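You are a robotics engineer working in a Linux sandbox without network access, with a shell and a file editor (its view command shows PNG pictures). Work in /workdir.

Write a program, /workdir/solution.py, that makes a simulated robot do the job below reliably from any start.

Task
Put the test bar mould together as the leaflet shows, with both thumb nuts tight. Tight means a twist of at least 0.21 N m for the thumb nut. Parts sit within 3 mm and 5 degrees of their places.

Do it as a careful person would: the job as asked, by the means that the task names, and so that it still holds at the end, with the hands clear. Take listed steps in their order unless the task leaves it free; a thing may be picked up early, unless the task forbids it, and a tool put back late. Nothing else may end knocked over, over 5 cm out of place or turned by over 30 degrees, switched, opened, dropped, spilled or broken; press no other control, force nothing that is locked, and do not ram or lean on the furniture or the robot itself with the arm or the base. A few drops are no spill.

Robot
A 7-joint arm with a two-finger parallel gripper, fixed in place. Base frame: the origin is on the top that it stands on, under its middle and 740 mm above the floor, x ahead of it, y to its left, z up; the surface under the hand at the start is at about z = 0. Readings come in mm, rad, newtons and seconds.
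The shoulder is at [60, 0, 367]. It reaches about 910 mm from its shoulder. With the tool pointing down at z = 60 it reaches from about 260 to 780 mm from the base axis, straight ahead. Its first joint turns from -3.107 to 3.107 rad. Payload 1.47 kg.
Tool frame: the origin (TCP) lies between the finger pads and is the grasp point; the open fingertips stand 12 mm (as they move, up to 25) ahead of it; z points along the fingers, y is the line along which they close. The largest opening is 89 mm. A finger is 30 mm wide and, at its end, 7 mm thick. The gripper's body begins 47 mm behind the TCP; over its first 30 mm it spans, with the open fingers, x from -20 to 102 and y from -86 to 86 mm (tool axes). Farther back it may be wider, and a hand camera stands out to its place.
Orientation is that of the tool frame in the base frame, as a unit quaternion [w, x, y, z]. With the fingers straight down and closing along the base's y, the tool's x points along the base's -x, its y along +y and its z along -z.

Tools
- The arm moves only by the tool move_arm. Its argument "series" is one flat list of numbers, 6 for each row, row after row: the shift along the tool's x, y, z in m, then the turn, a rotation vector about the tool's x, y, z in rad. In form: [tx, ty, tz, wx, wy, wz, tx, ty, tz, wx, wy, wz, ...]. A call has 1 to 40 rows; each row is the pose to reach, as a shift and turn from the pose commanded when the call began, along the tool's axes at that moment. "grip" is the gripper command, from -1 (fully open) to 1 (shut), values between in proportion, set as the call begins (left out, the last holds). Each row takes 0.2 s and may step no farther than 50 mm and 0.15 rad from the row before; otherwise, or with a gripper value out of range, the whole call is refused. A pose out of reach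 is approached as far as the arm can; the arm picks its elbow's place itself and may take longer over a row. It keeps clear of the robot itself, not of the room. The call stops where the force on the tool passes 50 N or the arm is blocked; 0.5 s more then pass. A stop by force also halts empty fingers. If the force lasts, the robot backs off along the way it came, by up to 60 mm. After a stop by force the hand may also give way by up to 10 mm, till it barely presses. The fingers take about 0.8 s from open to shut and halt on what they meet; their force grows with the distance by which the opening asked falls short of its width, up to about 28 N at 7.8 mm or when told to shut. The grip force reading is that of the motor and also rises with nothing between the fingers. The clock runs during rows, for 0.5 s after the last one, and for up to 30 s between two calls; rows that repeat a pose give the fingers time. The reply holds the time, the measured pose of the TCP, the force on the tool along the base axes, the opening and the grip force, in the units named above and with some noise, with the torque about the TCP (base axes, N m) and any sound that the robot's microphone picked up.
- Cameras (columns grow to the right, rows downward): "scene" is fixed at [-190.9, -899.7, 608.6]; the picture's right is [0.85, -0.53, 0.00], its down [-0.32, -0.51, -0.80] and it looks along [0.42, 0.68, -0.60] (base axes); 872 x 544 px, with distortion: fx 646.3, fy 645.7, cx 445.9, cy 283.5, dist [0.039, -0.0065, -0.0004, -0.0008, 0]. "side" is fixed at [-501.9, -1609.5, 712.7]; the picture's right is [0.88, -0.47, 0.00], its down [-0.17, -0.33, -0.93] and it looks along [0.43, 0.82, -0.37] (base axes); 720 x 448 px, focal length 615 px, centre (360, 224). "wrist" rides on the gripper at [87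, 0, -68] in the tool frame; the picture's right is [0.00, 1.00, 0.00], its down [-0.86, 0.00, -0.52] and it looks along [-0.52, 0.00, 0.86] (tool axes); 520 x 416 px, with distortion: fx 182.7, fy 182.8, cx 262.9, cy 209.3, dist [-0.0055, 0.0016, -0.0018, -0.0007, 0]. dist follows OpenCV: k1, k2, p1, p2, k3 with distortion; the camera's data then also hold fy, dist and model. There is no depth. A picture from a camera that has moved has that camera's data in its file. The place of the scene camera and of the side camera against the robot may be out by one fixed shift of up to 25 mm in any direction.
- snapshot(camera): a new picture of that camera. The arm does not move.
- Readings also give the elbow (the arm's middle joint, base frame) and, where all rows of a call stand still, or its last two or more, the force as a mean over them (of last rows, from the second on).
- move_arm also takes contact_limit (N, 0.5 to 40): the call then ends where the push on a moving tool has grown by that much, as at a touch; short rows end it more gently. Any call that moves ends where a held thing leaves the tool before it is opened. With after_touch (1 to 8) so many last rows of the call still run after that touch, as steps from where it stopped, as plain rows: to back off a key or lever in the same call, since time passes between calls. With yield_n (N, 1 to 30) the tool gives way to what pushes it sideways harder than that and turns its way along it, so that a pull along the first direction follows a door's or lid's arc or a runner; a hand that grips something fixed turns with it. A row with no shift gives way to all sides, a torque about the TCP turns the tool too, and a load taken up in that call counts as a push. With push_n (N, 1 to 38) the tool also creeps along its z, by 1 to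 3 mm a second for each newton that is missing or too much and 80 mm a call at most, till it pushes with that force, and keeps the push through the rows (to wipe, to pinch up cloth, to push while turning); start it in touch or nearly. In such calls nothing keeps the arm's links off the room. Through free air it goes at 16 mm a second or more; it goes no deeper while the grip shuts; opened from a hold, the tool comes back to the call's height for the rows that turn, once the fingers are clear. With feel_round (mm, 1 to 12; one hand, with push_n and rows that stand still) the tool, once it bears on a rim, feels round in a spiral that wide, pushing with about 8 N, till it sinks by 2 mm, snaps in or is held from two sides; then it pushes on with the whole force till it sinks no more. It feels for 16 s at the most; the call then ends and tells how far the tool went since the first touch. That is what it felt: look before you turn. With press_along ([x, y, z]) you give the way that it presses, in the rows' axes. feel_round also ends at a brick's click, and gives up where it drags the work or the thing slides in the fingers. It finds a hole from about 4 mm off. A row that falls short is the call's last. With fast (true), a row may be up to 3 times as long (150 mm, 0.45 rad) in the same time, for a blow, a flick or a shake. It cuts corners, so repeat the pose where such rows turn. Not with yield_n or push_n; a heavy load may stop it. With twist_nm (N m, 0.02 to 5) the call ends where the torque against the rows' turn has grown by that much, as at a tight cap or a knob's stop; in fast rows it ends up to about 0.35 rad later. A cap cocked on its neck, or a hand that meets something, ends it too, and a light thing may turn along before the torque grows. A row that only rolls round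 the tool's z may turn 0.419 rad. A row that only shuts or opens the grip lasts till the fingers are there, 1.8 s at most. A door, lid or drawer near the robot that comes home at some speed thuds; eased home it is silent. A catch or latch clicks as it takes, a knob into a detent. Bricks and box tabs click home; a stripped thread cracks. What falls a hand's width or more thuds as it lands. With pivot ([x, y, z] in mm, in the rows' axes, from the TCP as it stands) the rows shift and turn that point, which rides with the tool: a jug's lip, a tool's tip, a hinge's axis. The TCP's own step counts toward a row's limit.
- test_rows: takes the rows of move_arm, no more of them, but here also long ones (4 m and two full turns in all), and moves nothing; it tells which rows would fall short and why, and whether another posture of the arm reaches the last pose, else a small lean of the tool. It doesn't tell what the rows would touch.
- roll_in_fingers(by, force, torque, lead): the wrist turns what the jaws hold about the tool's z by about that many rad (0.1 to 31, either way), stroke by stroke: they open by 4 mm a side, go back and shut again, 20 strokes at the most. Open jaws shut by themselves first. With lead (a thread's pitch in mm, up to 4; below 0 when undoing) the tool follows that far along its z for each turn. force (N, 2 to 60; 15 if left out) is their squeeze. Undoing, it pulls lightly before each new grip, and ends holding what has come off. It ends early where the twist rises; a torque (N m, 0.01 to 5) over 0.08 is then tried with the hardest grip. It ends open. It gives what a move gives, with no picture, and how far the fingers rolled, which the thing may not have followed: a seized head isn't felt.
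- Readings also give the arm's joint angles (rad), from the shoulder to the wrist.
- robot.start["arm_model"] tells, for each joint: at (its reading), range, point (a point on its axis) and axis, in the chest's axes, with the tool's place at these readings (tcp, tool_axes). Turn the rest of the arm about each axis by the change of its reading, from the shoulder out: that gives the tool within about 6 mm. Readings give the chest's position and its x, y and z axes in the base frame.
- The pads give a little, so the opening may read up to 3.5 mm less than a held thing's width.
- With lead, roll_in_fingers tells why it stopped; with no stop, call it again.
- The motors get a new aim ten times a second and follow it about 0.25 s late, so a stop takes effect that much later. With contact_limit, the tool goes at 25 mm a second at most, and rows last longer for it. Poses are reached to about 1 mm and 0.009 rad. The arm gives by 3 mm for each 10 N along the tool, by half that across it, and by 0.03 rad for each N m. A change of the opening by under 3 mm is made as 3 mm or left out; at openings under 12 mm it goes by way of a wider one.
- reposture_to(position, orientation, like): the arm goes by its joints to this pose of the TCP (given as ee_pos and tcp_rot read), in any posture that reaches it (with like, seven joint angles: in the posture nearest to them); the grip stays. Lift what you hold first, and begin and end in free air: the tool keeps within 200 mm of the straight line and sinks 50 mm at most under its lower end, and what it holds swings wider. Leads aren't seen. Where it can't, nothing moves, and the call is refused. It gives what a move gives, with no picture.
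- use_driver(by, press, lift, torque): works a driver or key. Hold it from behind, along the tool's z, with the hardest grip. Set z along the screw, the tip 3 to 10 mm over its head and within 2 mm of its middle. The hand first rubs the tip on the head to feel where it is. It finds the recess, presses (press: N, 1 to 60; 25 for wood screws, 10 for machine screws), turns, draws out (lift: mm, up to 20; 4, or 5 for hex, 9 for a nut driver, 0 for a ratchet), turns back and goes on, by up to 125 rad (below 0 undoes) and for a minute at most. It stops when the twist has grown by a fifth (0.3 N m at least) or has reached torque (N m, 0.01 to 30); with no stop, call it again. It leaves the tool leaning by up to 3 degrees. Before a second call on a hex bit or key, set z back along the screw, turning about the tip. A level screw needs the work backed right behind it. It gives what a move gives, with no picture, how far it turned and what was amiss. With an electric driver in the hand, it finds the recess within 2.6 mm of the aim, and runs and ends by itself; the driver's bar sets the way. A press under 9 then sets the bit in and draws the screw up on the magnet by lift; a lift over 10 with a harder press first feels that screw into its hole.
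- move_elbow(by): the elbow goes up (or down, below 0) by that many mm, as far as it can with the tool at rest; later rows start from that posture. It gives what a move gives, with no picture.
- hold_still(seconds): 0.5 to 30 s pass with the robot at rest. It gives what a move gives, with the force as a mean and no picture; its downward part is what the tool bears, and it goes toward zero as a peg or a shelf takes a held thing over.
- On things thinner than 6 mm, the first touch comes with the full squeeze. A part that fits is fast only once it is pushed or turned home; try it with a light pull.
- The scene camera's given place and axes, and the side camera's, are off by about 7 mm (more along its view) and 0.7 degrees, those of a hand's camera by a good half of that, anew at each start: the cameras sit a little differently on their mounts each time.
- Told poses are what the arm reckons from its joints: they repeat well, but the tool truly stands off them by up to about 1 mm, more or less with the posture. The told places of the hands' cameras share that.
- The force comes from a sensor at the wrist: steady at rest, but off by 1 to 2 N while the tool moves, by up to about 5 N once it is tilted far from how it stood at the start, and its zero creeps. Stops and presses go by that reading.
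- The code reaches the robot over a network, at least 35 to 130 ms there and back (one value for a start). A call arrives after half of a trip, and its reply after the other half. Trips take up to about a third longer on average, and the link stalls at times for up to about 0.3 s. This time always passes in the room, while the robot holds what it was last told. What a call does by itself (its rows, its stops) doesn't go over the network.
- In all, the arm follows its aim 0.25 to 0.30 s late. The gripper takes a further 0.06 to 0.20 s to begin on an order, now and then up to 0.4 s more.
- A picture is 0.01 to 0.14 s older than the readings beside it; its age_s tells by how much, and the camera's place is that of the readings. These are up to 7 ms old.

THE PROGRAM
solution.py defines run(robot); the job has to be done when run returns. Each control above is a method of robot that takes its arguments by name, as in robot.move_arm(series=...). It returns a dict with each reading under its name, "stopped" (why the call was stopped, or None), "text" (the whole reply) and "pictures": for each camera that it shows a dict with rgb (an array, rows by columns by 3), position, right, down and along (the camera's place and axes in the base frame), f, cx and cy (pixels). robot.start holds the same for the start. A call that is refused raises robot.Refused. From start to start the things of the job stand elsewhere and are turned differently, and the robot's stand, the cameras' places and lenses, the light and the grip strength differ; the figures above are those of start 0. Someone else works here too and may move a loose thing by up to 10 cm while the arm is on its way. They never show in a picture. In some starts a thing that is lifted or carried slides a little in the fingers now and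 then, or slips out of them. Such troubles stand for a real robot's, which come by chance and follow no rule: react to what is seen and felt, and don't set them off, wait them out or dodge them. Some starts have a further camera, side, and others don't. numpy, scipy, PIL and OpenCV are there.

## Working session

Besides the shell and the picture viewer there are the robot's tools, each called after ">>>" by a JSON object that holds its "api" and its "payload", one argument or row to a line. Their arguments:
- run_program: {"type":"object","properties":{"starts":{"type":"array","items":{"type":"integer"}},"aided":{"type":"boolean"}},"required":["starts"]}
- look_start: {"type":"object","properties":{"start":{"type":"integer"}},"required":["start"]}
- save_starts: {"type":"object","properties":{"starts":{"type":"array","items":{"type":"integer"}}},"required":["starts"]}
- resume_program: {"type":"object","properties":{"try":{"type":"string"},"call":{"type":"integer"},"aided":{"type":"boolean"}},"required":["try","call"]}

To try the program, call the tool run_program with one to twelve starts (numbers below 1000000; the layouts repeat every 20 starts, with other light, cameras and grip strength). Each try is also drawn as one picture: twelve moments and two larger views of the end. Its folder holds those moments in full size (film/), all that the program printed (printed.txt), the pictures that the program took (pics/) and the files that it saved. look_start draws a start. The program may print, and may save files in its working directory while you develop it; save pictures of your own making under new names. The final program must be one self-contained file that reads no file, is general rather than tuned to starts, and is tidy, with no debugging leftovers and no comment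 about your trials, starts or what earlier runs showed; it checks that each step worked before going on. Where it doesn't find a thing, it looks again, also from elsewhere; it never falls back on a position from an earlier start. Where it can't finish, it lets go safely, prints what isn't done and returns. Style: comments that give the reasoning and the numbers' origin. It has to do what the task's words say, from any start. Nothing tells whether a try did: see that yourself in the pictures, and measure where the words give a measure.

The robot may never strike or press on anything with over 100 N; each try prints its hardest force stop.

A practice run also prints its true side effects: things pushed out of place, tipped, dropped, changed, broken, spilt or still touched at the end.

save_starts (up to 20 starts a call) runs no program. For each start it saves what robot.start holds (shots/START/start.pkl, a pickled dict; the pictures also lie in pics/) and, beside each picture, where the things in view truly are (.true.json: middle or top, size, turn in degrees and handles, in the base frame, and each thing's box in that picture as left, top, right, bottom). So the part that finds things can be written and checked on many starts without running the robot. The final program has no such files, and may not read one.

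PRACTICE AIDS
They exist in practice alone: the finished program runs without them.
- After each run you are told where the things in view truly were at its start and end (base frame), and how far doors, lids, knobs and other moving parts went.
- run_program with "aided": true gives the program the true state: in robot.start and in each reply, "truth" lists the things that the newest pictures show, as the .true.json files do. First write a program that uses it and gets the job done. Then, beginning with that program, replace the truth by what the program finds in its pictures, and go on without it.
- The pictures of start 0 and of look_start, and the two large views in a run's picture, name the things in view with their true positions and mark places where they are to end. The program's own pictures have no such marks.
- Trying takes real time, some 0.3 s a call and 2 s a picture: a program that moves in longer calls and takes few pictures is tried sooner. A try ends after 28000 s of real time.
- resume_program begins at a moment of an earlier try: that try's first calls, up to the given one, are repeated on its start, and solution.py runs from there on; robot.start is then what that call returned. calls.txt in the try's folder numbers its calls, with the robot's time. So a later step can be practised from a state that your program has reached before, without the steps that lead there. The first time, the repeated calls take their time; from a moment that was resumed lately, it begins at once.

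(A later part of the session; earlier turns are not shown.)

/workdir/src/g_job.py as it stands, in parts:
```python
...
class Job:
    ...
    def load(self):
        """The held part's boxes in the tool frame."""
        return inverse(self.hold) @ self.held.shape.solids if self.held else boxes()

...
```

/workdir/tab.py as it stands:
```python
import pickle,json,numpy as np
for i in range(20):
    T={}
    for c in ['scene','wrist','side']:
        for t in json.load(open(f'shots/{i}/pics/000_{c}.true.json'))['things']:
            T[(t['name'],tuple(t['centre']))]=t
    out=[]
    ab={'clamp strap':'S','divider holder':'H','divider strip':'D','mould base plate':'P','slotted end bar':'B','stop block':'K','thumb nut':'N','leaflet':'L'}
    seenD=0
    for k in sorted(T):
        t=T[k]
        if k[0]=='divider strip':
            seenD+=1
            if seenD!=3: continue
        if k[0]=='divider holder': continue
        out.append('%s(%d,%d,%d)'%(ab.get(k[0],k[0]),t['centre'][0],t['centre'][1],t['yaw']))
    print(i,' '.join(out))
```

```bash
cd /workdir && cat src/d_see.py src/e_scene.py
```

```text
# -------------------------------------------------------------------- seeing

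# Contrast is taken relative to the lightness, so that an edge counts the same in
# light and shade; this offset keeps the grain of dark areas down.
DARK = 20.0


class View:
    """A picture with its camera. `solids` are the boxes that block its sight."""

    def __init__(self, picture):
        self.rgb = np.asarray(picture["rgb"])
        left, _, right = np.linalg.svd(np.array([picture[k] for k in ("right", "down", "along")], float).T)
        self.told = np.eye(4)
        self.told[:3, :3], self.told[:3, 3] = left @ right, picture["position"]
        self.eye, self.tool, self.to_arm = self.told, None, None
        self.focal = np.array([picture["f"], picture.get("fy", picture["f"])], float)
        self.centre = np.array([picture["cx"], picture["cy"]], float)
        self.lens = np.array(picture.get("dist", [0] * 5), float)
        # Channels: lightness, redness, blueness. Colour has half the grain of
        # lightness, and under glare it alone tells steel from the table.
        red, green, blue = cv2.split(cv2.GaussianBlur(self.rgb.astype(np.float32), (0, 0), 0.6))
        self.image = np.dstack([(red + green + blue) / 3, 2.2 * (red - green), 2.2 * (blue - green)])
        dx, dy = (cv2.Sobel(self.image, -1, *order, scale=1 / 8) / (self.image[..., :1] + DARK)
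                  for order in ((1, 0), (0, 1)))
        self.tensor = np.dstack([(dx * dx).sum(2), (dx * dy).sum(2), (dy * dy).sum(2)])
        self.clear = np.ones(self.rgb.shape[:2], np.uint8)

    def mask_hand(self, tool, opening):
        self.tool = tool
        self.clear[:] = 1
        self.mask(tool @ np.delete(hand_boxes(opening), [4, 5], 0))

    def mask(self, solids):
        """Leave out the pixels that boxes near the camera cover."""
        height, width = self.clear.shape
        grid = np.stack(np.meshgrid(np.arange(1, width, 3), np.arange(1, height, 3)), -1)
        sights = np.c_[((grid - self.centre) / self.focal).reshape(-1, 2), np.ones(grid[..., 0].size)]
        covered = hidden(self.eye[:3, 3], carry(self.eye, sights * 250), solids)
        clear = cv2.resize((~covered).reshape(grid.shape[:2]).astype(np.uint8), (width, height),
                           interpolation=cv2.INTER_NEAREST)
        self.clear &= cv2.erode(clear, np.ones((3, 3), np.uint8))

    def pixels(self, points):
        """Where points show; far outside the picture if they are behind the lens."""
        local = carry(inverse(self.eye), points)
        flat = np.clip(local[..., :2] / np.maximum(local[..., 2:], 1e-3), -2.5, 2.5)
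        x, y = flat[..., 0], flat[..., 1]
        k1, k2, p1, p2, k3 = self.lens
        r = np.minimum(x * x + y * y, 4)
        gain = 1 + r * (k1 + r * (k2 + r * k3))
        bent = np.stack([x * gain + 2 * p1 * x * y + p2 * (r + 2 * x * x),
                         y * gain + 2 * p2 * x * y + p1 * (r + 2 * y * y)], -1)
        return np.where(local[..., 2:] > 5, bent * self.focal + self.centre, -1e4)

    def sample(self, image, pixels):
        pixels = pixels.astype(np.float32)
        return cv2.remap(image, pixels[..., 0], pixels[..., 1], cv2.INTER_LINEAR)

    def edge_maps(self, grid, others):
        """For a level grid of points: which of them the view sees, and how clearly
        (0 to 1) an edge runs through each in each of the 12 directions."""
        pixels = self.pixels(grid)
        seen = self.sample(self.clear, pixels) & ~hidden(self.eye[:3, 3], grid.reshape(-1, 3),
                                                         others).reshape(grid.shape[:2])
        xx, xy, yy = self.sample(self.tensor, pixels).transpose(2, 0, 1)
        per_y, per_x = np.gradient(pixels.astype(np.float32), axis=(0, 1))
        # Towards the horizon, many points crowd into one pixel and tell nothing.
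        seen &= np.abs(per_x[..., 0] * per_y[..., 1] - per_x[..., 1] * per_y[..., 0]) > 0.1
        maps = []
        for direction in np.arange(12) * PI / 12:
            u, v = (math.cos(direction) * per_x + math.sin(direction) * per_y).transpose(2, 0, 1)
            along = np.abs(u * u * xx + 2 * u * v * xy + v * v * yy) / (u * u + v * v + 1e-9)
            strength = np.maximum(0, np.sqrt(np.abs(xx + yy - along)) - 1.5 * np.sqrt(along) - 0.008)
            maps.append(cv2.dilate(strength / (strength + 0.03), np.ones((2, 2))))
        return seen, np.array(maps) * seen

    def edges(self, part, reach, others):
        """Look for the part's visible edges within `reach` pixels. Gives their
        places on the part, the pixels and normals found, and a weight for each
        (0 where no edge shows)."""
        rows = part.shape.edges
        points = carry(part.at, rows[:, :3])
        at = self.pixels(points)
        along = self.pixels(carry(part.at, rows[:, :3] + 0.5 * rows[:, 3:6])) - at
        size = np.linalg.norm(along, axis=1, keepdims=True) + 1e-9
        normal = np.c_[-along[:, 1], along[:, 0]] / size
        steps = np.arange(-reach - 0.75, reach + 0.8, 0.25)
        window = at[:, None] + normal[:, None] * steps[:, None]
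        # A side face seen as a sliver blurs its two edges into one: skip those.
        sliver = ((self.pixels(carry(part.at, rows[:, :3] - rows[:, 6:] * [0, 0, 1])) - at) * normal).sum(1)
        seen = (self.sample(self.clear, window).all(1) & (size[:, 0] > 0.05) & ~((sliver > 0.4) & (sliver < 2.5))
                & ~hidden(self.eye[:3, 3], points, joined(part.solids, others)))
        if not seen.any():
            return rows[:0, :3], at[:0], normal[:0], np.zeros(0)
        at, normal, window, sliver = at[seen], normal[seen], window[seen], sliver[seen]
        slope, contrast = self.slopes(window, (along / size)[seen])
        # Where a side face shows, its lower edge follows the upper one: the pair
        # tells the two apart.
        lower = self.slopes(window + (normal * sliver[:, None])[:, None], (along / size)[seen])[1]
        merit = contrast / (contrast + 0.06) + 0.7 * (sliver[:, None] > 0.4) * lower / (lower + 0.06)
        steps = steps[2:-2]
        peak = (slope[:, 1:-1] >= slope[:, :-2]) & (slope[:, 1:-1] > slope[:, 2:])
        merit = (merit * np.minimum(1, contrast / 0.05) * np.exp(-(steps / reach) ** 2 / 2))[:, 1:-1] * peak
        index, best = np.arange(len(at)), merit.argmax(1)
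        before, top, after = (slope[index, best + k] for k in range(3))
        offset = steps[best + 1] + 0.25 * np.clip((before - after) / (2 * (before - 2 * top + after) - 1e-9), -1, 1)
        # Grain gives contrasts up to about 0.03; real edges mostly exceed 0.08.
        weight = np.clip((contrast[index, best + 1] - 0.03) / 0.05, 0, 1) * peak[index, best]
        return rows[seen, :3], at + normal * offset[:, None], normal, weight

    def slopes(self, window, along):
        """The change of colour over one pixel along rows of quarter-pixel steps,
        plain and relative to the lightness."""
        profile = sum(self.sample(self.image, window + k * along[:, None]) for k in (-1, 0, 1)) / 3
        slope = np.linalg.norm(profile[:, 4:] - profile[:, :-4], axis=2)
        return slope, slope / (profile[:, 2:-2, 0] + DARK)


def match(part, views, others):
    """The share of the part's visible edge samples that show within a pixel of
    where they should, and how many are visible."""
    hits = count = 0
    for view in views:
        places, found, normal, weight = view.edges(part, 1.5, others)
        miss = np.abs(((view.pixels(carry(part.at, places)) - found) * normal).sum(1))
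        hits, count = hits + (weight * (miss < 1)).sum(), count + len(weight)
    return hits / max(count, 1), count


def tint(part, views, others):
    """How much redder and bluer than the table round it a part's top is."""
    top = ring(0, 0, 0, 0.6, 8)[:, :3] @ part.shape.solids[0, :3, :3] + [0, 0, part.shape.height]
    table = ring(*part.at[:2, 3], 0, part.shape.length / 2 + 45, 24)[:, :3]
    medians = []
    for points in (carry(part.at, top), table):
        colours = []
        for view in views:
            pixels = view.pixels(points)[None]
            seen = (view.sample(view.clear, pixels)[0] > 0) & ~hidden(view.eye[:3, 3], points, others)
            colours.append(view.sample(view.rgb, pixels)[0, seen])
        logs = np.log(np.vstack(colours) + 4.0)
        medians.append(np.median(logs[:, ::2] - logs[:, 1:2], 0) if len(logs) else np.full(2, np.nan))
    return medians[0] - medians[1]


def fit(parts, views, spread, others, reaches=(4, 2.5, 1.5, 1.5), mount=None):
    """Move the parts till their edges lie on those in the views (robust
    Gauss-Newton). `spread` is how far each may be off in its own six axes.
    With `mount`, the camera's seat on the hand is solved for as well and
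    returned, and each view may be off as much as the arm's readings are."""
    spreads = [spread] * len(parts)
    if mount is not None:
        spreads += [(0.8, 0.8, 0.8, 0.006, 0.006, 0.006)] + [(0.4, 0.4, 0.4, 0.001, 0.001, 0.001)] * len(views)
    stiffness = np.maximum(np.concatenate(spreads), 1e-5) ** -2.0
    state = np.zeros((len(spreads), 6))
    origins = [part.at for part in parts]

    def apply():
        for part, origin, six in zip(parts, origins, state):
            part.at = origin @ twist(six)
        for view, six in zip(views, state[len(parts) + 1:]):
            view.eye = view.told @ mount @ twist(state[len(parts)] + six)

    apply()
    for reach in reaches:
        found = [(i, j, view.edges(part, reach, joined(others, solids_of(p for p in parts if p is not part))))
                 for i, part in enumerate(parts) for j, view in enumerate(views)]
        for _ in range(3):
            normal_matrix, gradient = np.diag(stiffness), stiffness * state.ravel()
            for i, j, (places, pixels, normal, weight) in found:
                view, to_eye = views[j], inverse(views[j].eye) @ parts[i].at
                local = carry(to_eye, places)
                miss = ((view.pixels(carry(parts[i].at, places)) - pixels) * normal).sum(1)
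                pull = np.c_[normal, -(normal * local[:, :2]).sum(1) / local[:, 2]] * view.focal[0] / local[:, 2:]
                slopes = np.zeros((len(miss), len(state), 6))
                slopes[:, i] = np.c_[pull @ to_eye[:3, :3], np.cross(places, pull @ to_eye[:3, :3])]
                if mount is not None:
                    slopes[:, len(parts)] = slopes[:, len(parts) + 1 + j] = -np.c_[pull, np.cross(local, pull)]
                slopes = slopes.reshape(len(miss), state.size)
                # Samples on one edge err together, so each counts as good to 0.6 px only.
                weight = weight / (1 + (miss / (0.3 * reach)) ** 2) / 0.6 ** 2
                normal_matrix = normal_matrix + slopes.T @ (slopes * weight[:, None])
                gradient = gradient + slopes.T @ (weight * miss)
            state -= np.linalg.solve(normal_matrix, gradient).reshape(-1, 6)
            apply()
    return None if mount is None else mount @ twist(state[len(parts)])



def seek(shape, views, centre, radius, others, cell=2.0, rest=0.0, most=8):
    """The likeliest poses of a shape that rests at a given height, within a
    square round `centre`: its sketch is slid and turned over the edge maps."""
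    sketch = shape.sketch
    margin = math.ceil(np.hypot(*sketch[:, :2].T).max() / cell) + 1
    size = 2 * round(radius / cell) + 1
    ticks = (np.arange(size + 2 * margin) - size // 2 - margin) * cell
    heights, level = np.unique(sketch[:, 2].round(1), return_inverse=True)
    maps = []
    for z in heights:
        grid = np.stack(np.meshgrid(centre[0] + ticks, centre[1] + ticks, z + rest), -1)[:, :, 0]
        seen, strength = (sum(group) for group in zip(*[view.edge_maps(grid, others) for view in views]))
        # What no view sees counts as a faint edge. The 13th map is for sloping edges.
        merged = ((strength + 0.05) / (seen + 0.2)).astype(np.float32)
        maps.append([*merged, merged.max(0)])
    best, best_yaw = np.zeros((2, size, size), np.float32)
    for yaw in np.linspace(0, shape.period, math.ceil(shape.period * margin / 1.6), endpoint=False):
        corners = np.round(carry(pose(yaw=yaw), sketch[:, :3])[:, :2] / cell).astype(int) + margin
        turns = np.round((np.arctan2(sketch[:, 4], sketch[:, 3]) + yaw) * 12 / PI).astype(int) % 12
        score = np.zeros_like(best)
        for (x, y), k, turn in zip(corners, level, np.where(sketch[:, 5], 12, turns)):
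            score += maps[k][turn][y:y + size, x:x + size]
        best_yaw[score > best] = yaw
        best = np.maximum(best, score)
    rows, columns = np.nonzero(best == cv2.dilate(best, np.ones((7, 7))))
    order = np.argsort(-best[rows, columns])[:most]
    return [pose(centre[0] + ticks[x + margin], centre[1] + ticks[y + margin], rest, best_yaw[y, x])
            for y, x in zip(rows[order], columns[order])]


def mount_by_fingers(views):
    """A first guess at how far the camera sits off its told place: the shift
    that lays the outline of the open, black fingers on that in the pictures."""
    half = FULL_OPENING / 2
    rims = [((-12, half, 11), (12, half, 11), (0, 0, 1)), ((-14, half, 8), (-14, half, -20), (-1, 0, 0)),
            ((15, half + 3, 11.5), (15, half + 7, 11.5), (0, 0, 1)), ((15, half + 8, 9), (15, half + 8, -4), (0, 1, 0))]
    rim = np.vstack([np.c_[np.linspace(a, b, 6), np.tile(out, (6, 1))] for a, b, out in rims])
    rim = np.vstack([rim, rim * [1, -1, 1, 1, -1, 1]])
    view = views[0]
    # The fingers are the only thing that is dark in every picture.
    lightness = np.log(np.max([v.image[..., 0] for v in views], 0) + DARK)
    shift = np.zeros(3)
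    for step in (2.2, 0.3):
        shifts = shift + step * np.array(list(itertools.product(range(-9, 10), repeat=3)))
        outside, inside = (view.sample(lightness, view.pixels(
            carry(view.tool, rim[:, :3] + side * (0.6 + step / 2) * rim[:, 3:])
            - (shifts @ view.told[:3, :3].T)[:, None])) for side in (1, -1))
        shift = shifts[(outside - inside).sum(1).argmax()]
    return pose(*shift)

# ----------------------------------------------------------------- the scene

TABLE = boxes((-1500, 1500, -1500, 1500, -50, 0))
# The stand's foot under the slab.
FOOT = boxes((-110, 80, -80, 160, 0, 68))
# Well over the leaflet, which at 265 mm is the tallest thing on the table.
SURVEY_HEIGHT = 350.0
COUNTS = {shape: len(places) for shape, places in seats()}
# How far a part's pose may be off in its own axes before a fit, for fit().
ON_TABLE = (3, 3, 0, 0, 0, 0.03)


class Scene:
    """What is known to be where, and the looking that tells it."""

    def __init__(self, robot, arm):
        self.robot, self.arm = robot, arm
        self.told_mount, self.mount = None, np.eye(4)
        self.plate = self.leaflet = self.holder = self.last_seen = None
        self.loose, self.placed = [], []

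    def solids(self, *without):
        parts = [self.plate, self.leaflet, self.holder, *self.loose]
        return solids_of(part for part in parts if part and part not in without)

    def obstacles(self, *without):
        # Until the leaflet is found, it may stand anywhere.
        return joined(TABLE if self.leaflet else shifted(TABLE, z=275), self.solids(*without))

    def snapshot(self):
        return View(self.robot.snapshot(camera="wrist")["pictures"]["wrist"])

    def mounted(self, view):
        view.eye = view.told @ self.mount
        view.mask_hand(view.told @ inverse(self.told_mount), self.arm.opening)
        return view

    def look(self):
        view = self.mounted(self.snapshot())
        # Pictures and readings place the tool up to 1 mm apart.
        view.to_arm = self.arm.tool @ inverse(view.tool)
        return view

    def look_at(self, target, away, earlier=()):
        """A picture of a point from about `away` mm, if possible with the camera
        on another side than in the earlier views."""
        options = []
        for yaw, pitch, far in itertools.product(np.arange(12) * PI / 6, (0.3, 0, -0.3, -0.6), (1, 1.4)):
            tool = pointing_down(0, 0, 0, yaw, pitch)
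            # The fingers hide the picture's lower part, so aim above its middle.
            tool[:3, 3] = target - carry(tool @ self.told_mount, [0, -0.3 * far * away, far * away])
            if clearance(tool @ hand_boxes(self.arm.opening), joined(self.obstacles(), stand_boxes(tool))) < 25:
                continue
            blind = hidden(carry(tool, self.told_mount[:3, 3]), target + ring(0, 0, 0, 0.3 * away)[:, :3],
                           joined(stand_boxes(tool), self.solids()), 70).mean()
            alike = sum(math.cos(yaw - heading(view.tool)) for view in earlier)
            options.append((self.arm.strain(tool) + 6 * blind + 0.7 * alike + 2 * pitch ** 2 + 5 * far, tool))
        for _, tool in sorted(options, key=lambda option: option[0])[:6]:
            try:
                self.arm.travel(tool, boxes(), self.obstacles())
                return self.look()
            except Setback:
                continue
        raise Setback("no place to look at %s from" % np.round(target))

    def look_round(self, x, y):
        """Three pictures from high above a place, a third of a turn apart. They
        also give a first calibration of the camera."""
        views, mounts, yaw = [], [], heading(self.arm.aim)
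        for turn in (0, 2 * PI / 3, -2 * PI / 3):
            self.arm.travel(pointing_down(x, y, SURVEY_HEIGHT, yaw + turn), boxes(), self.obstacles())
            views.append(self.snapshot())
            mounts.append(untwist(inverse(self.arm.tool) @ views[-1].told))
        self.told_mount = twist(np.mean(mounts, 0))
        self.mount = mount_by_fingers([self.mounted(view) for view in views])
        return [self.mounted(view) for view in views]

    def spot(self, shape, views, centre, radius, wanted=1, cell=2.0, rest=0.0):
        """Up to `wanted` new parts of a shape that the views show, best first."""
        others, found = joined(SLAB, self.solids(self.holder)), []
        for at in seek(shape, views, centre, radius, others, cell, rest, 12 + 4 * wanted):
            for turn in (0, PI) if shape is BAR else (0,):
                part = Part(shape, at @ pose(yaw=turn))
                if not self.plausible(part, views, others):
                    continue
                # The plate comes first, when the camera's tilt is not yet known.
                fit([part], views, (2 * cell, 2 * cell, 0, 0, 0, 0.1), others, mount=None if self.plate else self.mount)
                share, count = match(part, views, others)
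                # Few visible samples can match by chance.
                found.append((share * count / (count + len(shape.sketch) / 2), part))
        chosen = []
        for merit, part in sorted(found, key=lambda pair: -pair[0]):
            if merit > 0.5 and clearance(part.solids, solids_of(chosen)) > 0:
                chosen.append(part)
        if shape is DIVIDER:
            # Any straight edge in the room resembles one divider, but not a row of them.
            rows = [[b for b in chosen if (np.abs(carry(inverse(a.at), b.at[:3, 3])[:2]) < (15, 140)).all()]
                    for a in chosen]
            chosen = max(rows, key=len, default=[])
        return chosen[:wanted]

    def plausible(self, part, views, others):
        """Not inside something else, and right in colour; a leaflet faces the plate."""
        if clearance(part.solids, joined(FOOT, others)) < -3:
            return False
        if part.shape is LEAFLET:
            return carry(inverse(part.at), self.plate.at[:3, 3])[1] < 0
        return all(low < value < high for value, (low, high) in zip(tint(part, views, others), part.shape.colour))

    def find_plate(self):
        """Look round from above the hand's start, then from in front of the arm."""
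        start = self.arm.aim[:2, 3]
        self.arm.move(pointing_down(*start, SURVEY_HEIGHT, heading(self.arm.aim)), opening=FULL_OPENING)
        for place in (start, (380, 0), (300, -250), (300, 250)):
            views = self.look_round(*place)
            for self.plate in self.spot(PLATE, views, place, 520, cell=3):
                self.mount = fit([self.plate], views, ON_TABLE, SLAB, mount=self.mount)
                return views
        raise Setback("the base plate was not found")

    def find_leaflet(self, views):
        for target in ([0, 0, 0], [0, 200, 0], [0, -200, 0]):
            views += self.look_twice(carry(self.plate.at, target), 400)
            for self.leaflet in self.spot(LEAFLET, views, self.plate.at[:2, 3], 360, cell=4):
                return
        raise Setback("the leaflet, which the hand has to keep clear of, was not found")

    def look_twice(self, target, away):
        """Two pictures of a point, as far as they can be had."""
        pair = []
        for _ in range(2):
            with contextlib.suppress(Setback):
                pair.append(self.look_at(target, away, pair))
        return pair

    def orient_plate(self, views):
        """The outline leaves a half turn open; the short pins, which stand out
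        from the smooth top, settle it."""
        pins = np.array([[(x, y, PLATE_TOP + z) for z in (3, 8, 13)] for x, y in SHORT_PINS])
        turns = [self.plate.at, self.plate.at @ pose(yaw=PI)]
        contrasts = [cv2.GaussianBlur(view.tensor[..., ::2].sum(2), (0, 0), 1) for view in views]
        evidence = [sum(np.log(0.01 + np.sqrt(view.sample(busy, view.pixels(carry(at, pins)))).mean(1)).sum()
                        for view, busy in zip(views, contrasts)) for at in turns]
        print('pins', np.round(evidence, 1))  #dev
        self.plate.at = turns[int(np.argmax(evidence))]

    def missing(self, shape):
        shapes = [part.shape for part in self.loose] + [kind for kind, _ in self.placed]
        return COUNTS[shape] - shapes.count(shape)

    def place(self, shape, seat):
        self.placed.append((shape, seat))
        self.plate.shape = assembled(self.placed)

    def collect(self, views, centre, radius, shapes=COUNTS):
        """Add the missing parts that the views show."""
        for shape in shapes:
            if views and self.missing(shape):
                self.loose += self.spot(shape, views, centre, radius, self.missing(shape),
                                        rest=HOLDER_FLOOR if shape is DIVIDER else 0)
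        dividers = [part.at for part in self.loose if part.shape is DIVIDER]
        if len(dividers) == COUNTS[DIVIDER]:
            self.holder = Part(HOLDER, pose(*np.mean(dividers, 0)[:2, 3], 0, heading(dividers[0])))

    def calibrate(self, views):
        """Solve for the camera's seat on the hand, with all that is found so far."""
        for _ in range(2):
            self.mount = fit([self.plate] + self.loose, views, ON_TABLE, joined(SLAB, self.leaflet.solids),
                             mount=self.mount)

    def survey(self):
        """Find the plate and the leaflet from high up, then the parts from lower down."""
        views = self.find_plate()
        self.find_leaflet(views)
        self.take_stock(views, [view for x, away in ((-320, 280), (0, 210), (320, 280))
                                for view in self.look_twice(carry(self.plate.at, [x, 0, 0]), away)])
        self.last_seen = self.plate.at[:3, 3]

    def take_stock(self, far, near):
        """The large and the colourful parts come first: they improve the calibration
        that the others need."""
        self.calibrate(far + near)
        self.orient_plate(far[-2:] + near)
        for shapes in ((STRAP, BAR, BLOCK), COUNTS):
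            self.collect(near, self.plate.at[:2, 3], 620, shapes)
            self.calibrate(far + near)
        print('mount', six(self.mount), 'plate', show(self.plate.at), [self.missing(shape) for shape in COUNTS])  #dev

    def confirm(self, view, target):
        """Fit a loose part and its neighbours in a new view. Those that should show
        but don't are taken off the list, to be searched for."""
        near = [part for part in self.loose if distance(part.at, target.at) < 200]
        for part in near:
            others, before = joined(SLAB, self.solids(part, self.holder)), part.at
            fit([part], [view], ON_TABLE, others)
            share, count = match(part, [view], others)
            if part is target: print('confirm %.2f %d' % (share, count), six(inverse(before) @ part.at), len(near))  #dev
            if part is not target:
                part.at = before
            if share < 0.6 and part is target or share < 0.3 and count > len(part.shape.sketch) / 2:
                print('lost', part.shape.name, show(before), '%.2f %d' % (share, count))  #dev
                self.loose.remove(part)
                self.last_seen = before[:3, 3]
        if any(part not in self.loose for part in near):
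            raise Setback("a part is no longer where it was")

    def search(self):
        """Look for missing parts round the place where one was last seen, then all over."""
        places = [(self.last_seen, 220, 170)] + [(carry(self.plate.at, [x, 0, 0]), 300, 320) for x in (0, -350, 350)]
        for centre, away, radius in places:
            if any(self.missing(shape) for shape in COUNTS):
                self.collect(self.look_twice(centre * [1, 1, 0], away), centre[:2], radius)
                print('search', centre.round(), [self.missing(shape) for shape in COUNTS], show(self.loose[-1].at) if self.loose else '')  #dev
```

```bash
cd /workdir && cat dev_x.py fake.py t14.py; python3 tab.py
```

```text
def run(robot):
    job=Job(robot); arm=job.arm; sc=job.scene; rng=np.random.default_rng(1); log=[]; desc=[]
    arm.grip(15); arm.move(shifted(arm.aim,z=50)); hand=hand_boxes(15); t=robot.start['time_s']
    while len(log)<230:
        r,b=rng.choice([rng.uniform(128,200),rng.uniform(128,340)]),rng.uniform(-.7,.7)
        g=pointing_down(60+r*math.cos(b),r*math.sin(b),rng.choice([110,125,125,180,250]),rng.uniform(-PI,PI))
        if clearance(g@hand,joined(stand_boxes(g),sc.obstacles()))<6: continue
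        q,c=postures(g,arm.limits); q=q[c<c.min(initial=1e9)+5]
        if not len(q): continue
        like=q[rng.integers(len(q))]; q0=arm.joints
        if min(clearance(T@hand,sc.obstacles()) for T in forward(np.linspace(q0,like,30))[0])<5: continue
        try:
            turn=np.roll(Rotation.from_matrix(g[:3,:3]).as_quat(),1)
            rep=robot.reposture_to(position=g[:3,3].tolist(),orientation=turn.tolist(),like=like.tolist()); arm.read(rep); arm.aim=g
            log.append((q0,like,1,arm.joints,rep['time_s']-t,g,arm.stopped)); t=rep['time_s']
            if g[2,3]<130 and r<230:
                ok=arm.can_move(shifted(g,z=72-g[2,3])); desc.append((arm.joints,g,ok,arm.text))
        except robot.Refused as e: log.append((q0,like,0,str(e),0,g,None))
    pickle.dump((log,desc),open('log.pkl','wb')); print(sum(l[2] for l in log),set(l[3] for l in log if not l[2]))
from core import *
import sys,time,io
class Fake:
    class Refused(Exception): pass
    def __init__(s,i):
        s.start=pickle.load(open(f'/workdir/shots/{i}/start.pkl','rb')); s.lim=np.array(s.start['arm_model']['range'])
        s.q=np.array(s.start['joint angles']); s.T=forward(s.q[None])[0][0]; s.gap=89; s.n=0; s.log=[]; s.width=0
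    def reply(s):
        return dict(tcp_rot=np.roll(Rotation.from_matrix(s.T[:3,:3]).as_quat(),1),ee_pos=s.T[:3,3].copy(),force=[0,0,0],torque=[0,0,0],finger_gap=s.gap,stopped=None,text='every row is in reach',**{'joint angles':s.q})
    def move_arm(s,series,grip=None,**k):
        r=np.array(series).reshape(-1,6)*[1e3,1e3,1e3,1,1,1]; T0=s.arm.aim
        for x in r:
            s.T=T0@twist(x); q,c=postures(s.T,s.lim)
            if len(q): s.q=q[np.abs(q-s.q).sum(1).argmin()]
        if grip is not None: s.gap=max(s.width,(1-grip)/2*89)
        return s.reply()
    def test_rows(s,series): s.n+=1; return s.reply()
    def reposture_to(s,position,orientation,like):
        s.q=np.array(like); s.T=np.eye(4); s.T[:3,:3]=Rotation.from_quat(np.roll(orientation,-1)).as_matrix(); s.T[:3,3]=position; s.log.append(position); return s.reply()
def world(i):
    r=Fake(i); j=Job(r); r.arm=j.arm; sc=j.scene; sc.plate,sc.leaflet,sc.loose=truth(i)
    if sc.leaflet is None: sc.leaflet=Part(LEAFLET,sc.plate.at@pose(0,320-96.5))
    for p in sc.loose:
        if p.shape is BAR and carry(inverse(p.at),sc.plate.at[:3,3])[1]>0: p.at=p.at@pose(yaw=PI)
    d=[p.at for p in sc.loose if p.shape is DIVIDER]; sc.holder=Part(HOLDER,pose(*np.mean(d,0)[:2,3],0,heading(d[0])))
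    sc.told_mount=NOM
    return r,j
if __name__=='__main__':
  for i in map(int,sys.argv[1:]):
    r,j=world(i); sc=j.scene; arm=j.arm; out=[]; t=time.time()
    for shape,places in seats():
        for seat in sorted(places,key=lambda at:(sc.plate.at@at)[0,3]):
            parts=[p for p in sc.loose if p.shape is shape]; part=parts[0]
            goals=[(0,seat)]+([(z/3,pose(z=z)@seat) for z in (4,8,12,15)] if shape is DIVIDER else [])
            r.width=0; arm.grip(shape.opening); r.n=0
            with contextlib.redirect_stdout(io.StringIO()) as f: plan=j.planner.choose(parts,goals)
            msg=shape.name.split()[-1][:3]
            if plan:
                part,part.at,hold,goal=plan; msg+='%.0f'%float(f.getvalue().split()[1]); r.log=[]
                try:
                    j.travel(part.at@hold); msg+=':%d'%len(r.log); r.log=[]; arm.move(part.at@hold); r.width=shape.width; arm.grip(0); j.held,j.hold=part,hold; sc.loose.remove(part); j.rise()
                    aside=sc.plate.at@shifted(goal,x=-goal[0,3]/2)@hold; o=aside[:2,3]-SHOULDER[:2]
                    j.travel(shifted(aside,*(25*o/np.linalg.norm(o)))); j.travel(sc.plate.at@goal@hold); msg+='%d'%len(r.log); arm.move(sc.plate.at@goal@hold)
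                except Setback as e: msg+=' NOWAY'
                j.held=None; j.rise()
            else: msg+=' NOPLAN'
            if part in sc.loose: sc.loose.remove(part)
            sc.place(shape,seat); out.append(msg)
    print(i,round(time.time()-t),' '.join(out),flush=True)
from core import *
np.set_printoptions(precision=1)
log,desc=pickle.load(open('runs/017_start7/log.pkl','rb')); hand=hand_boxes(15); rows=[]
for q0,like,ok,q1,dt,g,st in log:
    Q=np.linspace(q0,like,40); T=forward(Q)[0]; a,b=T[0,:3,3],T[-1,:3,3]
    gap=min(clearance(t@hand,stand_boxes(t),60) for t in T); sink=min(a[2],b[2])-T[:,2,3].min()
    u=(b-a)/np.linalg.norm(b-a); d=T[:,:3,3]-a; off=np.linalg.norm(d-np.outer(np.clip(d@u,0,np.linalg.norm(b-a)),u),axis=1).max()
    bul=SHOULDER+75*np.c_[-np.sin(Q[:,0]),np.cos(Q[:,0]),np.zeros(40)]
    hb=min(np.linalg.norm(carry(t,[(0,0,z) for z in (-130,-210,-290)])-x,axis=1).min() for t,x in zip(T,bul))
    lean=np.arccos(-T[:,2,2].clip(-1,1)).max()
    rows.append((ok,gap,sink,off,hb,lean,np.abs(like-q0).max(),dt,np.abs(q1-like).max() if ok else 0))
    if not ok or st: print(ok,'gap %.0f sink %.0f off %.0f bulge %.0f lean %.2f dq %.1f'%rows[-1][1:7],q0,like,st or '')
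R=np.array(rows); A=R[R[:,0]==1]
np.set_printoptions(precision=2)
for k,n in enumerate('gap sink off bulge lean dq dt dev'.split()): print(n,np.percentile(A[:,k+1],[0,2,10,50,90,98,100]))
print('dt/dq',np.percentile((A[:,7]-.5)/A[:,6],[0,10,50,90,95,100]))
print(np.array([r for r in A if r[1]<3 or r[2]>45 or r[4]<110])[:25,1:])
0 S(321,147,-98) S(366,59,-90) D(325,-459,-82) P(240,-250,-90) B(190,-66,-88) B(243,-5,-89) K(139,-530,-117) K(199,-500,-119) K(241,-569,-57) N(195,-652,-110) N(356,-587,-82)
1 S(159,467,-90) S(172,535,-101) D(296,-97,-101) L(493,218,-99) B(186,310,-85) B(251,387,-96) K(139,-153,-91) K(163,-212,-99) K(267,-203,-54) N(84,-198,-54) N(332,-281,-67)
2 S(141,416,-82) S(352,356,-79) D(148,-191,-68) L(587,104,-85) P(240,50,-90) B(171,287,-71) B(344,231,-87) K(134,-332,-118) K(181,-322,-92) K(356,-236,-66) N(84,-352,-97) N(369,-337,-90)
3 S(200,140,-59) S(249,45,-97) D(292,-494,-92) P(240,-250,-90) B(205,-96,-96) B(262,-30,-86) K(104,-627,-83) K(184,-642,-68) K(407,-574,-53) N(159,-550,-100) N(317,-651,-66)
4 S(124,260,-104) S(214,175,-89) D(337,-376,-85) L(561,-135,-90) P(240,-150,-90) B(241,94,-75) B(312,6,-101) K(153,-511,-63) K(203,-447,-104) K(222,-522,-99) N(44,-527,-123) N(331,-560,-93)
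5 S(758,-130,150) S(870,-105,162) D(340,-325,-164) B(692,-320,-180) B(775,-309,-173) K(185,-157,-176) K(192,-231,173) K(281,-157,-169) N(93,-315,-156) N(118,-237,158)
6 S(239,72,-95) S(271,178,-67) D(137,-469,-125) P(240,-250,-90) B(202,-77,-100) B(264,11,-89) K(171,-601,-67) K(265,-477,-102) K(354,-544,-87) N(192,-711,-106) N(300,-550,-108)
7 S(165,439,-96) S(236,371,-82) D(296,-178,-130) L(514,-75,-91) B(201,229,-85) B(204,306,-86) K(121,-318,-93) K(134,-262,-124) K(187,-319,-94) N(107,-372,-114) N(224,-405,-64)
8 S(173,331,-17) S(221,173,-32) D(575,-156,-65) P(382,-42,-45) B(196,0,-48) B(334,126,-36) K(422,-300,-30) K(619,-352,-17) K(681,-85,-41) N(526,-348,-67) N(733,-307,-81)
9 S(195,273,-72) S(201,165,-92) D(168,-359,-101) B(225,16,-78) B(267,99,-95) K(181,-476,-77) K(238,-547,-109) K(352,-477,-70) N(167,-603,-61) N(298,-608,-89)
10 S(272,123,-88) S(323,222,-107) D(212,-418,-95) L(475,-280,-84) B(193,55,-85) B(236,-39,-89) K(179,-534,-132) K(203,-579,-92) K(355,-533,-47) N(54,-580,-117) N(157,-626,-59)
11 S(704,-504,108) S(804,-366,129) D(356,-19,120) L(313,-508,140) P(502,-205,135) B(612,-341,135) B(757,-298,121) K(207,-25,-174) K(243,81,99) K(379,149,107) N(164,52,140) N(291,204,152)
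12 S(228,64,-91) S(228,156,-113) D(345,-463,-89) P(240,-250,-90) B(267,12,-89) B(307,-80,-80) K(74,-561,-87) K(206,-620,-107) K(219,-478,-116) N(91,-696,-118) N(334,-681,-104)
13 S(197,-16,-90) S(307,50,-82) D(233,-558,-88) P(240,-350,-90) B(193,-182,-100) B(197,-93,-87) K(66,-715,-88) K(247,-696,-87) K(405,-709,-61) N(124,-712,-86) N(166,-772,-103)
14 S(107,272,-91) S(279,382,-71) D(158,-289,-107) L(471,-172,-94) P(240,-50,-90) B(212,110,-85) B(334,211,-87) K(258,-451,-131) K(286,-330,-93) K(301,-440,-67) N(173,-459,-99) N(348,-448,-67)
15 S(177,266,-105) S(211,178,-94) D(355,-370,-58) B(263,99,-78) B(289,28,-86) K(158,-504,-115) K(202,-470,-110) K(231,-529,-95) N(189,-566,-103) N(297,-606,-53)
16 S(125,461,-80) S(244,368,-84) D(271,-163,-80) L(571,-70,-98) P(240,50,-90) B(173,302,-87) B(186,210,-100) K(75,-310,-69) K(196,-326,-114) K(302,-260,-110) N(139,-250,-84) N(143,-376,-71)
17 S(110,551,-80) S(239,465,-97) D(236,-58,-72) L(495,130,-81) P(240,150,-90) B(235,386,-101) B(241,296,-97) K(83,-157,-128) K(241,-202,-91) K(287,-175,-93) N(74,-269,-125) N(259,-248,-91)
18 S(234,144,-86) S(264,77,-95) D(199,-486,-79) P(240,-250,-90) B(235,-92,-96) B(285,9,-94) K(153,-601,-89) K(193,-630,-112) K(236,-637,-117) N(179,-687,-80) N(377,-561,-86)
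19 S(654,-540,104) S(785,-387,134) D(369,-1,155) L(329,-379,131) P(502,-205,135) B(636,-307,147) B(777,-284,120) K(205,46,147) K(288,-107,117) K(429,129,160) N(229,163,136) N(293,174,108)
```

View /workdir/start0/pics/000_scene.png

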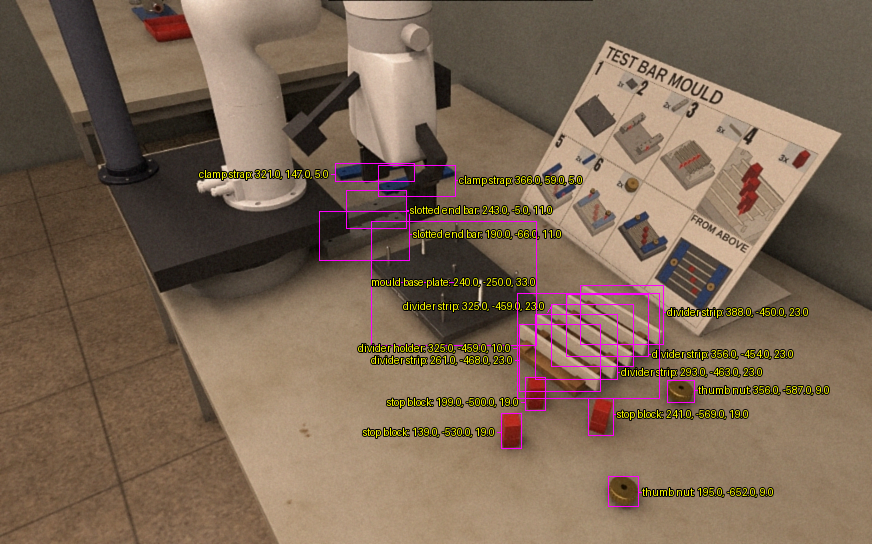

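```bash
cd /workdir && cat > t15.py <<'E'
from core import *
np.set_printoptions(precision=1,suppress=True,linewidth=200)
log,desc=pickle.load(open('runs/017_start7/log.pkl','rb'))
print(len(desc), sum(d[2] for d in desc))
for q,g,ok,t in desc:
    if not ok: print(q,g[:3,3].round(),round(math.hypot(g[0,3]-60,g[1,3])),t[:260].replace('\n',' ')[40:])
print()
for q,g,ok,t in desc:
    if ok and abs(q[4])>1.5: print(q,g[:3,3].round(),round(math.hypot(g[0,3]-60,g[1,3])))
E
python3 t15.py | cut -c1-260 | head -90; cat core.py
```

```text
91 85
[ 1.5 -0.1 -1.6  2.8  2.9 -0.4  0.6] [239. -35. 125.] 183 would meet the robot's body; short by 6.0 mm and 0.0 rad; no clear posture reaches the last pose from here; it does with the tool turned by [-0.227, 0.122, 0.0] rad about the base axes)
[ 1.2 -0.2 -1.2  3.   2.5 -0.4 -0.9] [195. -36. 110.] 140 would meet the robot's body; short by 25.0 mm and 0.0 rad; another posture of the arm reaches the last pose)
[ 0.7 -0.1 -1.   2.9  2.8 -0.3  2.4] [179. -67. 110.] 136 would meet the robot's body; short by 36.0 mm and 0.0 rad; another posture of the arm reaches the last pose)
[ 2.9  0.2 -2.7  3.2 -0.4 -0.1  3. ] [214.  58. 125.] 165 at its end (1 is at the shoulder); short by 32.0 mm and 0.0 rad; another posture of the arm reaches the last pose)
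[ 2.3 -0.2 -1.3  2.9  2.5 -0.4  2.7] [180.  94. 110.] 152  7 at its end (1 is at the shoulder); short by 5.0 mm and 0.0 rad; another posture of the arm reaches the last pose)
[ 2.  -0.5 -1.1  3.   2.3 -0.5 -2.9] [181.  73. 125.] 141 would meet the robot's body; short by 8.0 mm and 0.0 rad; another posture of the arm reaches the last pose)

[ 2.4 -0.4 -1.4  2.9  2.1 -0.5 -0. ] [193.  97. 110.] 165
[ 1.4  1.  -1.6  2.9 -1.7 -1.   0. ] [247.  13. 110.] 188
[ 1.3 -0.3 -1.3  2.9  2.3 -0.4 -1. ] [208. -51. 110.] 157
[ 1.9  1.3 -1.6  3.  -1.7 -1.3  1.9] [213. 101. 125.] 184
[ 1.9 -0.3 -1.4  2.8  2.5 -0.4 -1.6] [225.  54. 125.] 174
[ 0.8  0.1 -1.3  2.8 -3.  -0.3 -2.5] [207. -65. 110.] 160
[-1.5  0.1  0.9  2.7  2.9 -0.4  2.8] [ 223. -131.  125.] 209
[ 2.3 -0.5 -1.3  3.   2.1 -0.6 -2.3] [189.  95. 125.] 160
[ 2.1  0.5 -1.8  2.9 -2.2 -0.6  1.6] [207. 106. 125.] 181
[ 1.2 -0.1 -1.1  2.8  2.9 -0.4 -1. ] [223.  -5. 125.] 164
[ 2.2 -0.4 -1.4  2.8  2.3 -0.5  2. ] [229.  83. 125.] 188
[ 1.5 -0.2 -1.4  2.8  2.7 -0.4  2.8] [235. -15. 125.] 176
[-0.9  0.1  1.   2.8  2.9 -0.3  2.6] [241.  -6. 110.] 181
[ 1.6 -1.3 -1.6  2.9  1.6 -1.3 -1.6] [251. -55. 110.] 199
[-2.1 -0.3  1.8  2.7 -2.5 -0.5 -2.9] [280. -26. 125.] 221
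[ 1.5  0.4 -1.7  2.8 -2.2 -0.6 -2.1] [243.   9. 125.] 183
[-0.1  0.   0.5  2.8 -3.1 -0.3  3. ] [205.  65. 110.] 158
[ 1.8 -0.3 -1.6  2.8  2.3 -0.5  0.1] [249. -28. 110.] 191
[ 1.5 -0.2 -1.   2.9  2.8 -0.4 -1.8] [209.  46. 125.] 156
[ 1.8 -0.2 -1.4  2.8  2.6 -0.4  2.1] [237.  32. 125.] 180
[ 1.1 -0.2 -1.6  2.7  2.6 -0.4 -1.8] [ 210. -120.  125.] 192
[ 2.2 -0.2 -1.6  2.8  2.6 -0.5  1.6] [237.  73. 125.] 192
[ 2.1 -0.5 -1.2  3.   2.1 -0.6 -2.7] [189.  78. 125.] 151
[ 1.8  0.1 -1.4  2.8 -2.8 -0.3 -2.6] [201.  81. 110.] 163
[ 1.6 -0.5 -1.3  2.9  2.1 -0.6 -1.3] [227.  -0. 125.] 167
[ 2.3 -1.  -1.4  3.   1.8 -1.  -0.3] [202.  81. 125.] 164
[ 1.2  0.1 -0.9  2.8 -2.9 -0.3  1.3] [229.  55. 110.] 177
[-2.5 -0.2  1.8  2.7 -2.6 -0.5  0.1] [250. -91. 125.] 211
[ 1.3  0.1 -1.6  2.8 -3.  -0.4 -1.9] [234. -37. 125.] 178
[ 2.4  0.2 -2.1  2.9 -2.7 -0.4 -2.9] [192.  72. 125.] 150
[ 0.9  1.1 -1.8  3.1 -1.8 -1.1  2.3] [187. -66. 125.] 143
[ 1.9 -1.  -1.4  3.   1.8 -1.  -1.6] [230.  24. 125.] 172
[ 1.5  0.1 -1.9  2.8 -3.  -0.4 -1.2] [217. -65. 125.] 170
[ 1.5 -0.3 -1.1  2.9  2.5 -0.4 -2.6] [209.  26. 125.] 151
[ 1.  -0.4 -1.4  2.9  2.2 -0.6 -1. ] [ 201. -105.  125.] 176
[ 1.4 -0.6 -1.5  2.8  2.  -0.7  2.1] [243. -85. 125.] 202
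[-2.4 -0.1  2.   2.7 -2.9 -0.4 -1.3] [249. -59. 125.] 198
[ 1.8  0.3 -1.9  3.  -2.3 -0.4  1.3] [199.  34. 110.] 143
[ 1.6  0.2 -1.3  2.8 -2.7 -0.4  1.7] [219.  88. 110.] 181
[ 2.   0.2 -2.   2.9 -2.6 -0.4 -2.2] [217.  33. 125.] 160
[ 1.5  0.5 -1.9  3.  -2.1 -0.5  0.5] [204.  -6. 110.] 144
[ 2.5 -1.  -1.5  2.9  1.8 -1.   0.3] [212. 128. 125.] 198
[ 1.4 -0.3 -1.5  2.9  2.3 -0.4 -2.8] [219. -68. 110.] 173
[ 2.3 -0.8 -1.4  3.   1.9 -0.9 -0.1] [210.  88. 125.] 174
[ 1.2  0.2 -1.6  2.8 -2.7 -0.4 -1.6] [244. -34. 125.] 187
[ 1.9 -1.  -1.5  2.9  1.8 -1.   2.3] [258.  21. 125.] 199
[ 1.7 -0.5 -1.4  2.9  2.2 -0.6 -1.7] [246. -10. 125.] 186
[ 2.  -0.3 -1.1  2.9  2.4 -0.5 -2.5] [180.  88. 125.] 149
[ 2.1 -0.4 -1.4  2.9  2.2 -0.5 -0.2] [212.  65. 110.] 165
[ 1.7  0.8 -1.7  2.9 -1.9 -0.9 -0.8] [230.  64. 125.] 182
[ 1.5 -0.2 -1.6  2.8  2.6 -0.4 -1.1] [244. -47. 125.] 190
[ 1.7 -0.8 -1.4  3.   1.9 -0.9 -2.2] [228.  -6. 125.] 168
[ 2.1  0.1 -1.9  2.8 -2.8 -0.4  2.6] [213.  56. 125.] 163
[ 1.5 -0.5 -1.2  2.9  2.2 -0.6  2.2] [220. -18. 125.] 161
[ 1.7 -0.2 -1.6  2.8  2.5 -0.4 -2.6] [230. -21. 110.] 171
[ 1.1 -0.8 -1.4  3.   1.9 -0.9 -0.1] [ 193. -106.  125.] 170
[ 1.3 -0.6 -1.4  2.9  2.1 -0.7 -1.9] [228. -86. 125.] 189
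[ 0.7  0.1 -1.4  2.7 -2.9 -0.4 -1.9] [ 206. -114.  125.] 185
[ 1.3  0.2 -1.8  2.9 -2.5 -0.4  2.2] [206. -43. 110.] 152
[ 1.7 -0.3 -1.1  2.9  2.5 -0.4  1.9] [204.  52. 125.] 153
[ 2.4 -0.6 -1.4  2.9  2.1 -0.7 -0.8] [207. 109. 125.] 183
[ 1.2  0.5 -1.8  3.  -2.1 -0.5 -2.9] [217. -32. 110.] 160
[ 1.7 -0.3 -1.2  2.9  2.4 -0.5 -1. ] [222.  20. 125.] 164
[ 0.9  0.2 -1.7  2.8 -2.7 -0.4  0.6] [ 194. -113.  125.] 175
[ 1.7 -0.3 -1.2  3.   2.4 -0.4 -2.7] [199.  27. 110.] 141
[ 2.4 -0.1 -1.7  2.8  2.9 -0.3  1.4] [197.  88. 110.] 163
[-2.5 -0.3  1.7  2.7 -2.5 -0.5  2. ] [ 236. -116.  125.] 211
[ 2.  -0.4 -1.5  2.8  2.4 -0.5  2.9] [253.  40. 125.] 197
[ 1.6 -0.8 -1.5  3.   1.8 -0.9  0.7] [227. -38. 110.] 171
[ 0.9 -0.2 -1.3  2.8  2.6 -0.4 -0.8] [197. -94. 125.] 166
[ 2.3  0.1 -1.9  2.8 -2.9 -0.4  2.6] [205.  85. 125.] 168
[ 1.  -0.4 -1.3  3.   2.1 -0.5  0. ] [175. -89. 110.] 146
[ 1.6 -1.2 -1.6  3.   1.6 -1.2 -0.2] [229. -30. 110.] 171
[-1.6 -0.2  1.7  2.7 -2.6 -0.5 -1.4] [256.  64. 125.] 206
[ 2.2 -0.4 -1.6  2.8  2.2 -0.5  0.3] [253.  46. 110.] 199
[ 0.9 -0.1 -1.4  2.9  2.7 -0.3 -0.4] [181. -95. 110.] 153
[ 2.3 -1.  -1.5  2.8  1.8 -1.1  1.1] [253.  96. 125.] 215
[ 1.4  0.8 -1.9  3.  -2.  -0.8 -2.8] [210.  -7. 125.] 150
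[ 1.5  0.1 -1.8  2.8 -2.8 -0.4 -2.2] [232. -19. 125.] 173
[ 1.2 -0.4 -1.1  2.9  2.4 -0.5 -0.3] [207. -36. 125.] 152
[ 2.2 -0.5 -1.4  2.9  2.1 -0.6 -2.5] [216.  82. 125.] 176
[ 2.5 -1.1 -1.5  2.8  1.8 -1.2  1.9] [237. 130. 125.] 219
import glob,pickle
for _f in sorted(glob.glob('/workdir/src/[a-y]_*.py')): exec(compile(open(_f).read(),_f,'exec'))
np.set_printoptions(precision=3,suppress=True,linewidth=170)
def overlay(view,parts,others=None,sc=2,crop=None):
    im=cv2.resize(view.rgb[:,:,::-1],None,fx=sc,fy=sc,interpolation=cv2.INTER_CUBIC)
    m=cv2.resize(view.clear,None,fx=sc,fy=sc,interpolation=cv2.INTER_NEAREST)
    cs,_=cv2.findContours(m,cv2.RETR_LIST,cv2.CHAIN_APPROX_NONE); cv2.drawContours(im,cs,-1,(255,0,255),1)
    for p in parts:
        o=joined(solids_of(q for q in parts if q is not p),boxes() if others is None else others)
        pl,f,n,w=view.edges(p,1.5,o); at=view.pixels(carry(p.at,pl)); ok=(np.abs(((at-f)*n).sum(1))<1)&(w>.3)
        for u,k in zip(at,ok): cv2.circle(im,tuple(int(round(x*16)) for x in (u+.5)*sc-.5),16,(0,255,0) if k else (0,0,255),-1,cv2.LINE_AA,4)
    if crop: im=im[crop[1]*sc:crop[3]*sc,crop[0]*sc:crop[2]*sc]
    return im
import json,os
NOM=np.eye(4); NOM[:3,:3]=np.array([[0,1,0],[-0.8563,0,-0.5165],[-0.5165,0,0.8563]]).T; NOM[:3,3]=[86.6,0,-68]
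def load_view(png,opening=89,mount=None):
    p=json.load(open(png[:-4]+'.json')); p['rgb']=cv2.imread(png)[:,:,::-1].copy(); v=View(p)
    if mount is not None: v.eye=v.told@mount
    if 'wrist' in png: v.mask_hand(v.told@inverse(NOM),opening)
    return v
def wrist_files(run): return sorted(glob.glob(run+'/pics/*_wrist.png'),key=lambda f:int(os.path.basename(f).split('_')[0]))[1:]
def show(a): return '(%.1f,%.1f,%.1f|%.1f)'%(*a[:3,3],math.degrees(heading(a)))
NAMES={'slotted end bar':BAR,'clamp strap':STRAP,'divider strip':DIVIDER,'stop block':BLOCK,'thumb nut':NUT}
PLATES={1:(240,150,-90),5:(550,-240,180),7:(240,50,-90),9:(240,-150,-90),10:(240,-200,-90),15:(240,-150,-90)}
def truth(i):
    T={}
    for c in ['scene','wrist','side']:
        for t in json.load(open(f'/workdir/shots/{i%20}/pics/000_{c}.true.json'))['things']: T[(t['name'],tuple(t['centre']))]=t
    P=[];plate=leaf=None
    for t in T.values():
        x,y=t['centre'][:2]; a=math.radians(t['yaw'])
        if t['name'] in NAMES:
            sh=NAMES[t['name']]; P.append(Part(sh,pose(x,y,HOLDER_FLOOR if sh is DIVIDER else 0,a+(PI/2 if sh in (BAR,STRAP) else 0))))
        if t['name']=='mould base plate': plate=Part(PLATE,pose(x,y,0,a))
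        if t['name']=='leaflet': leaf=Part(LEAFLET,pose(x,y,0,a)@pose(0,-96.5))
    if plate is None: x,y,a=PLATES[i%20]; plate=Part(PLATE,pose(x,y,0,math.radians(a)))
    return plate,leaf,P
def start_of(run): return int(run.rstrip('/').split('start')[-1])
```

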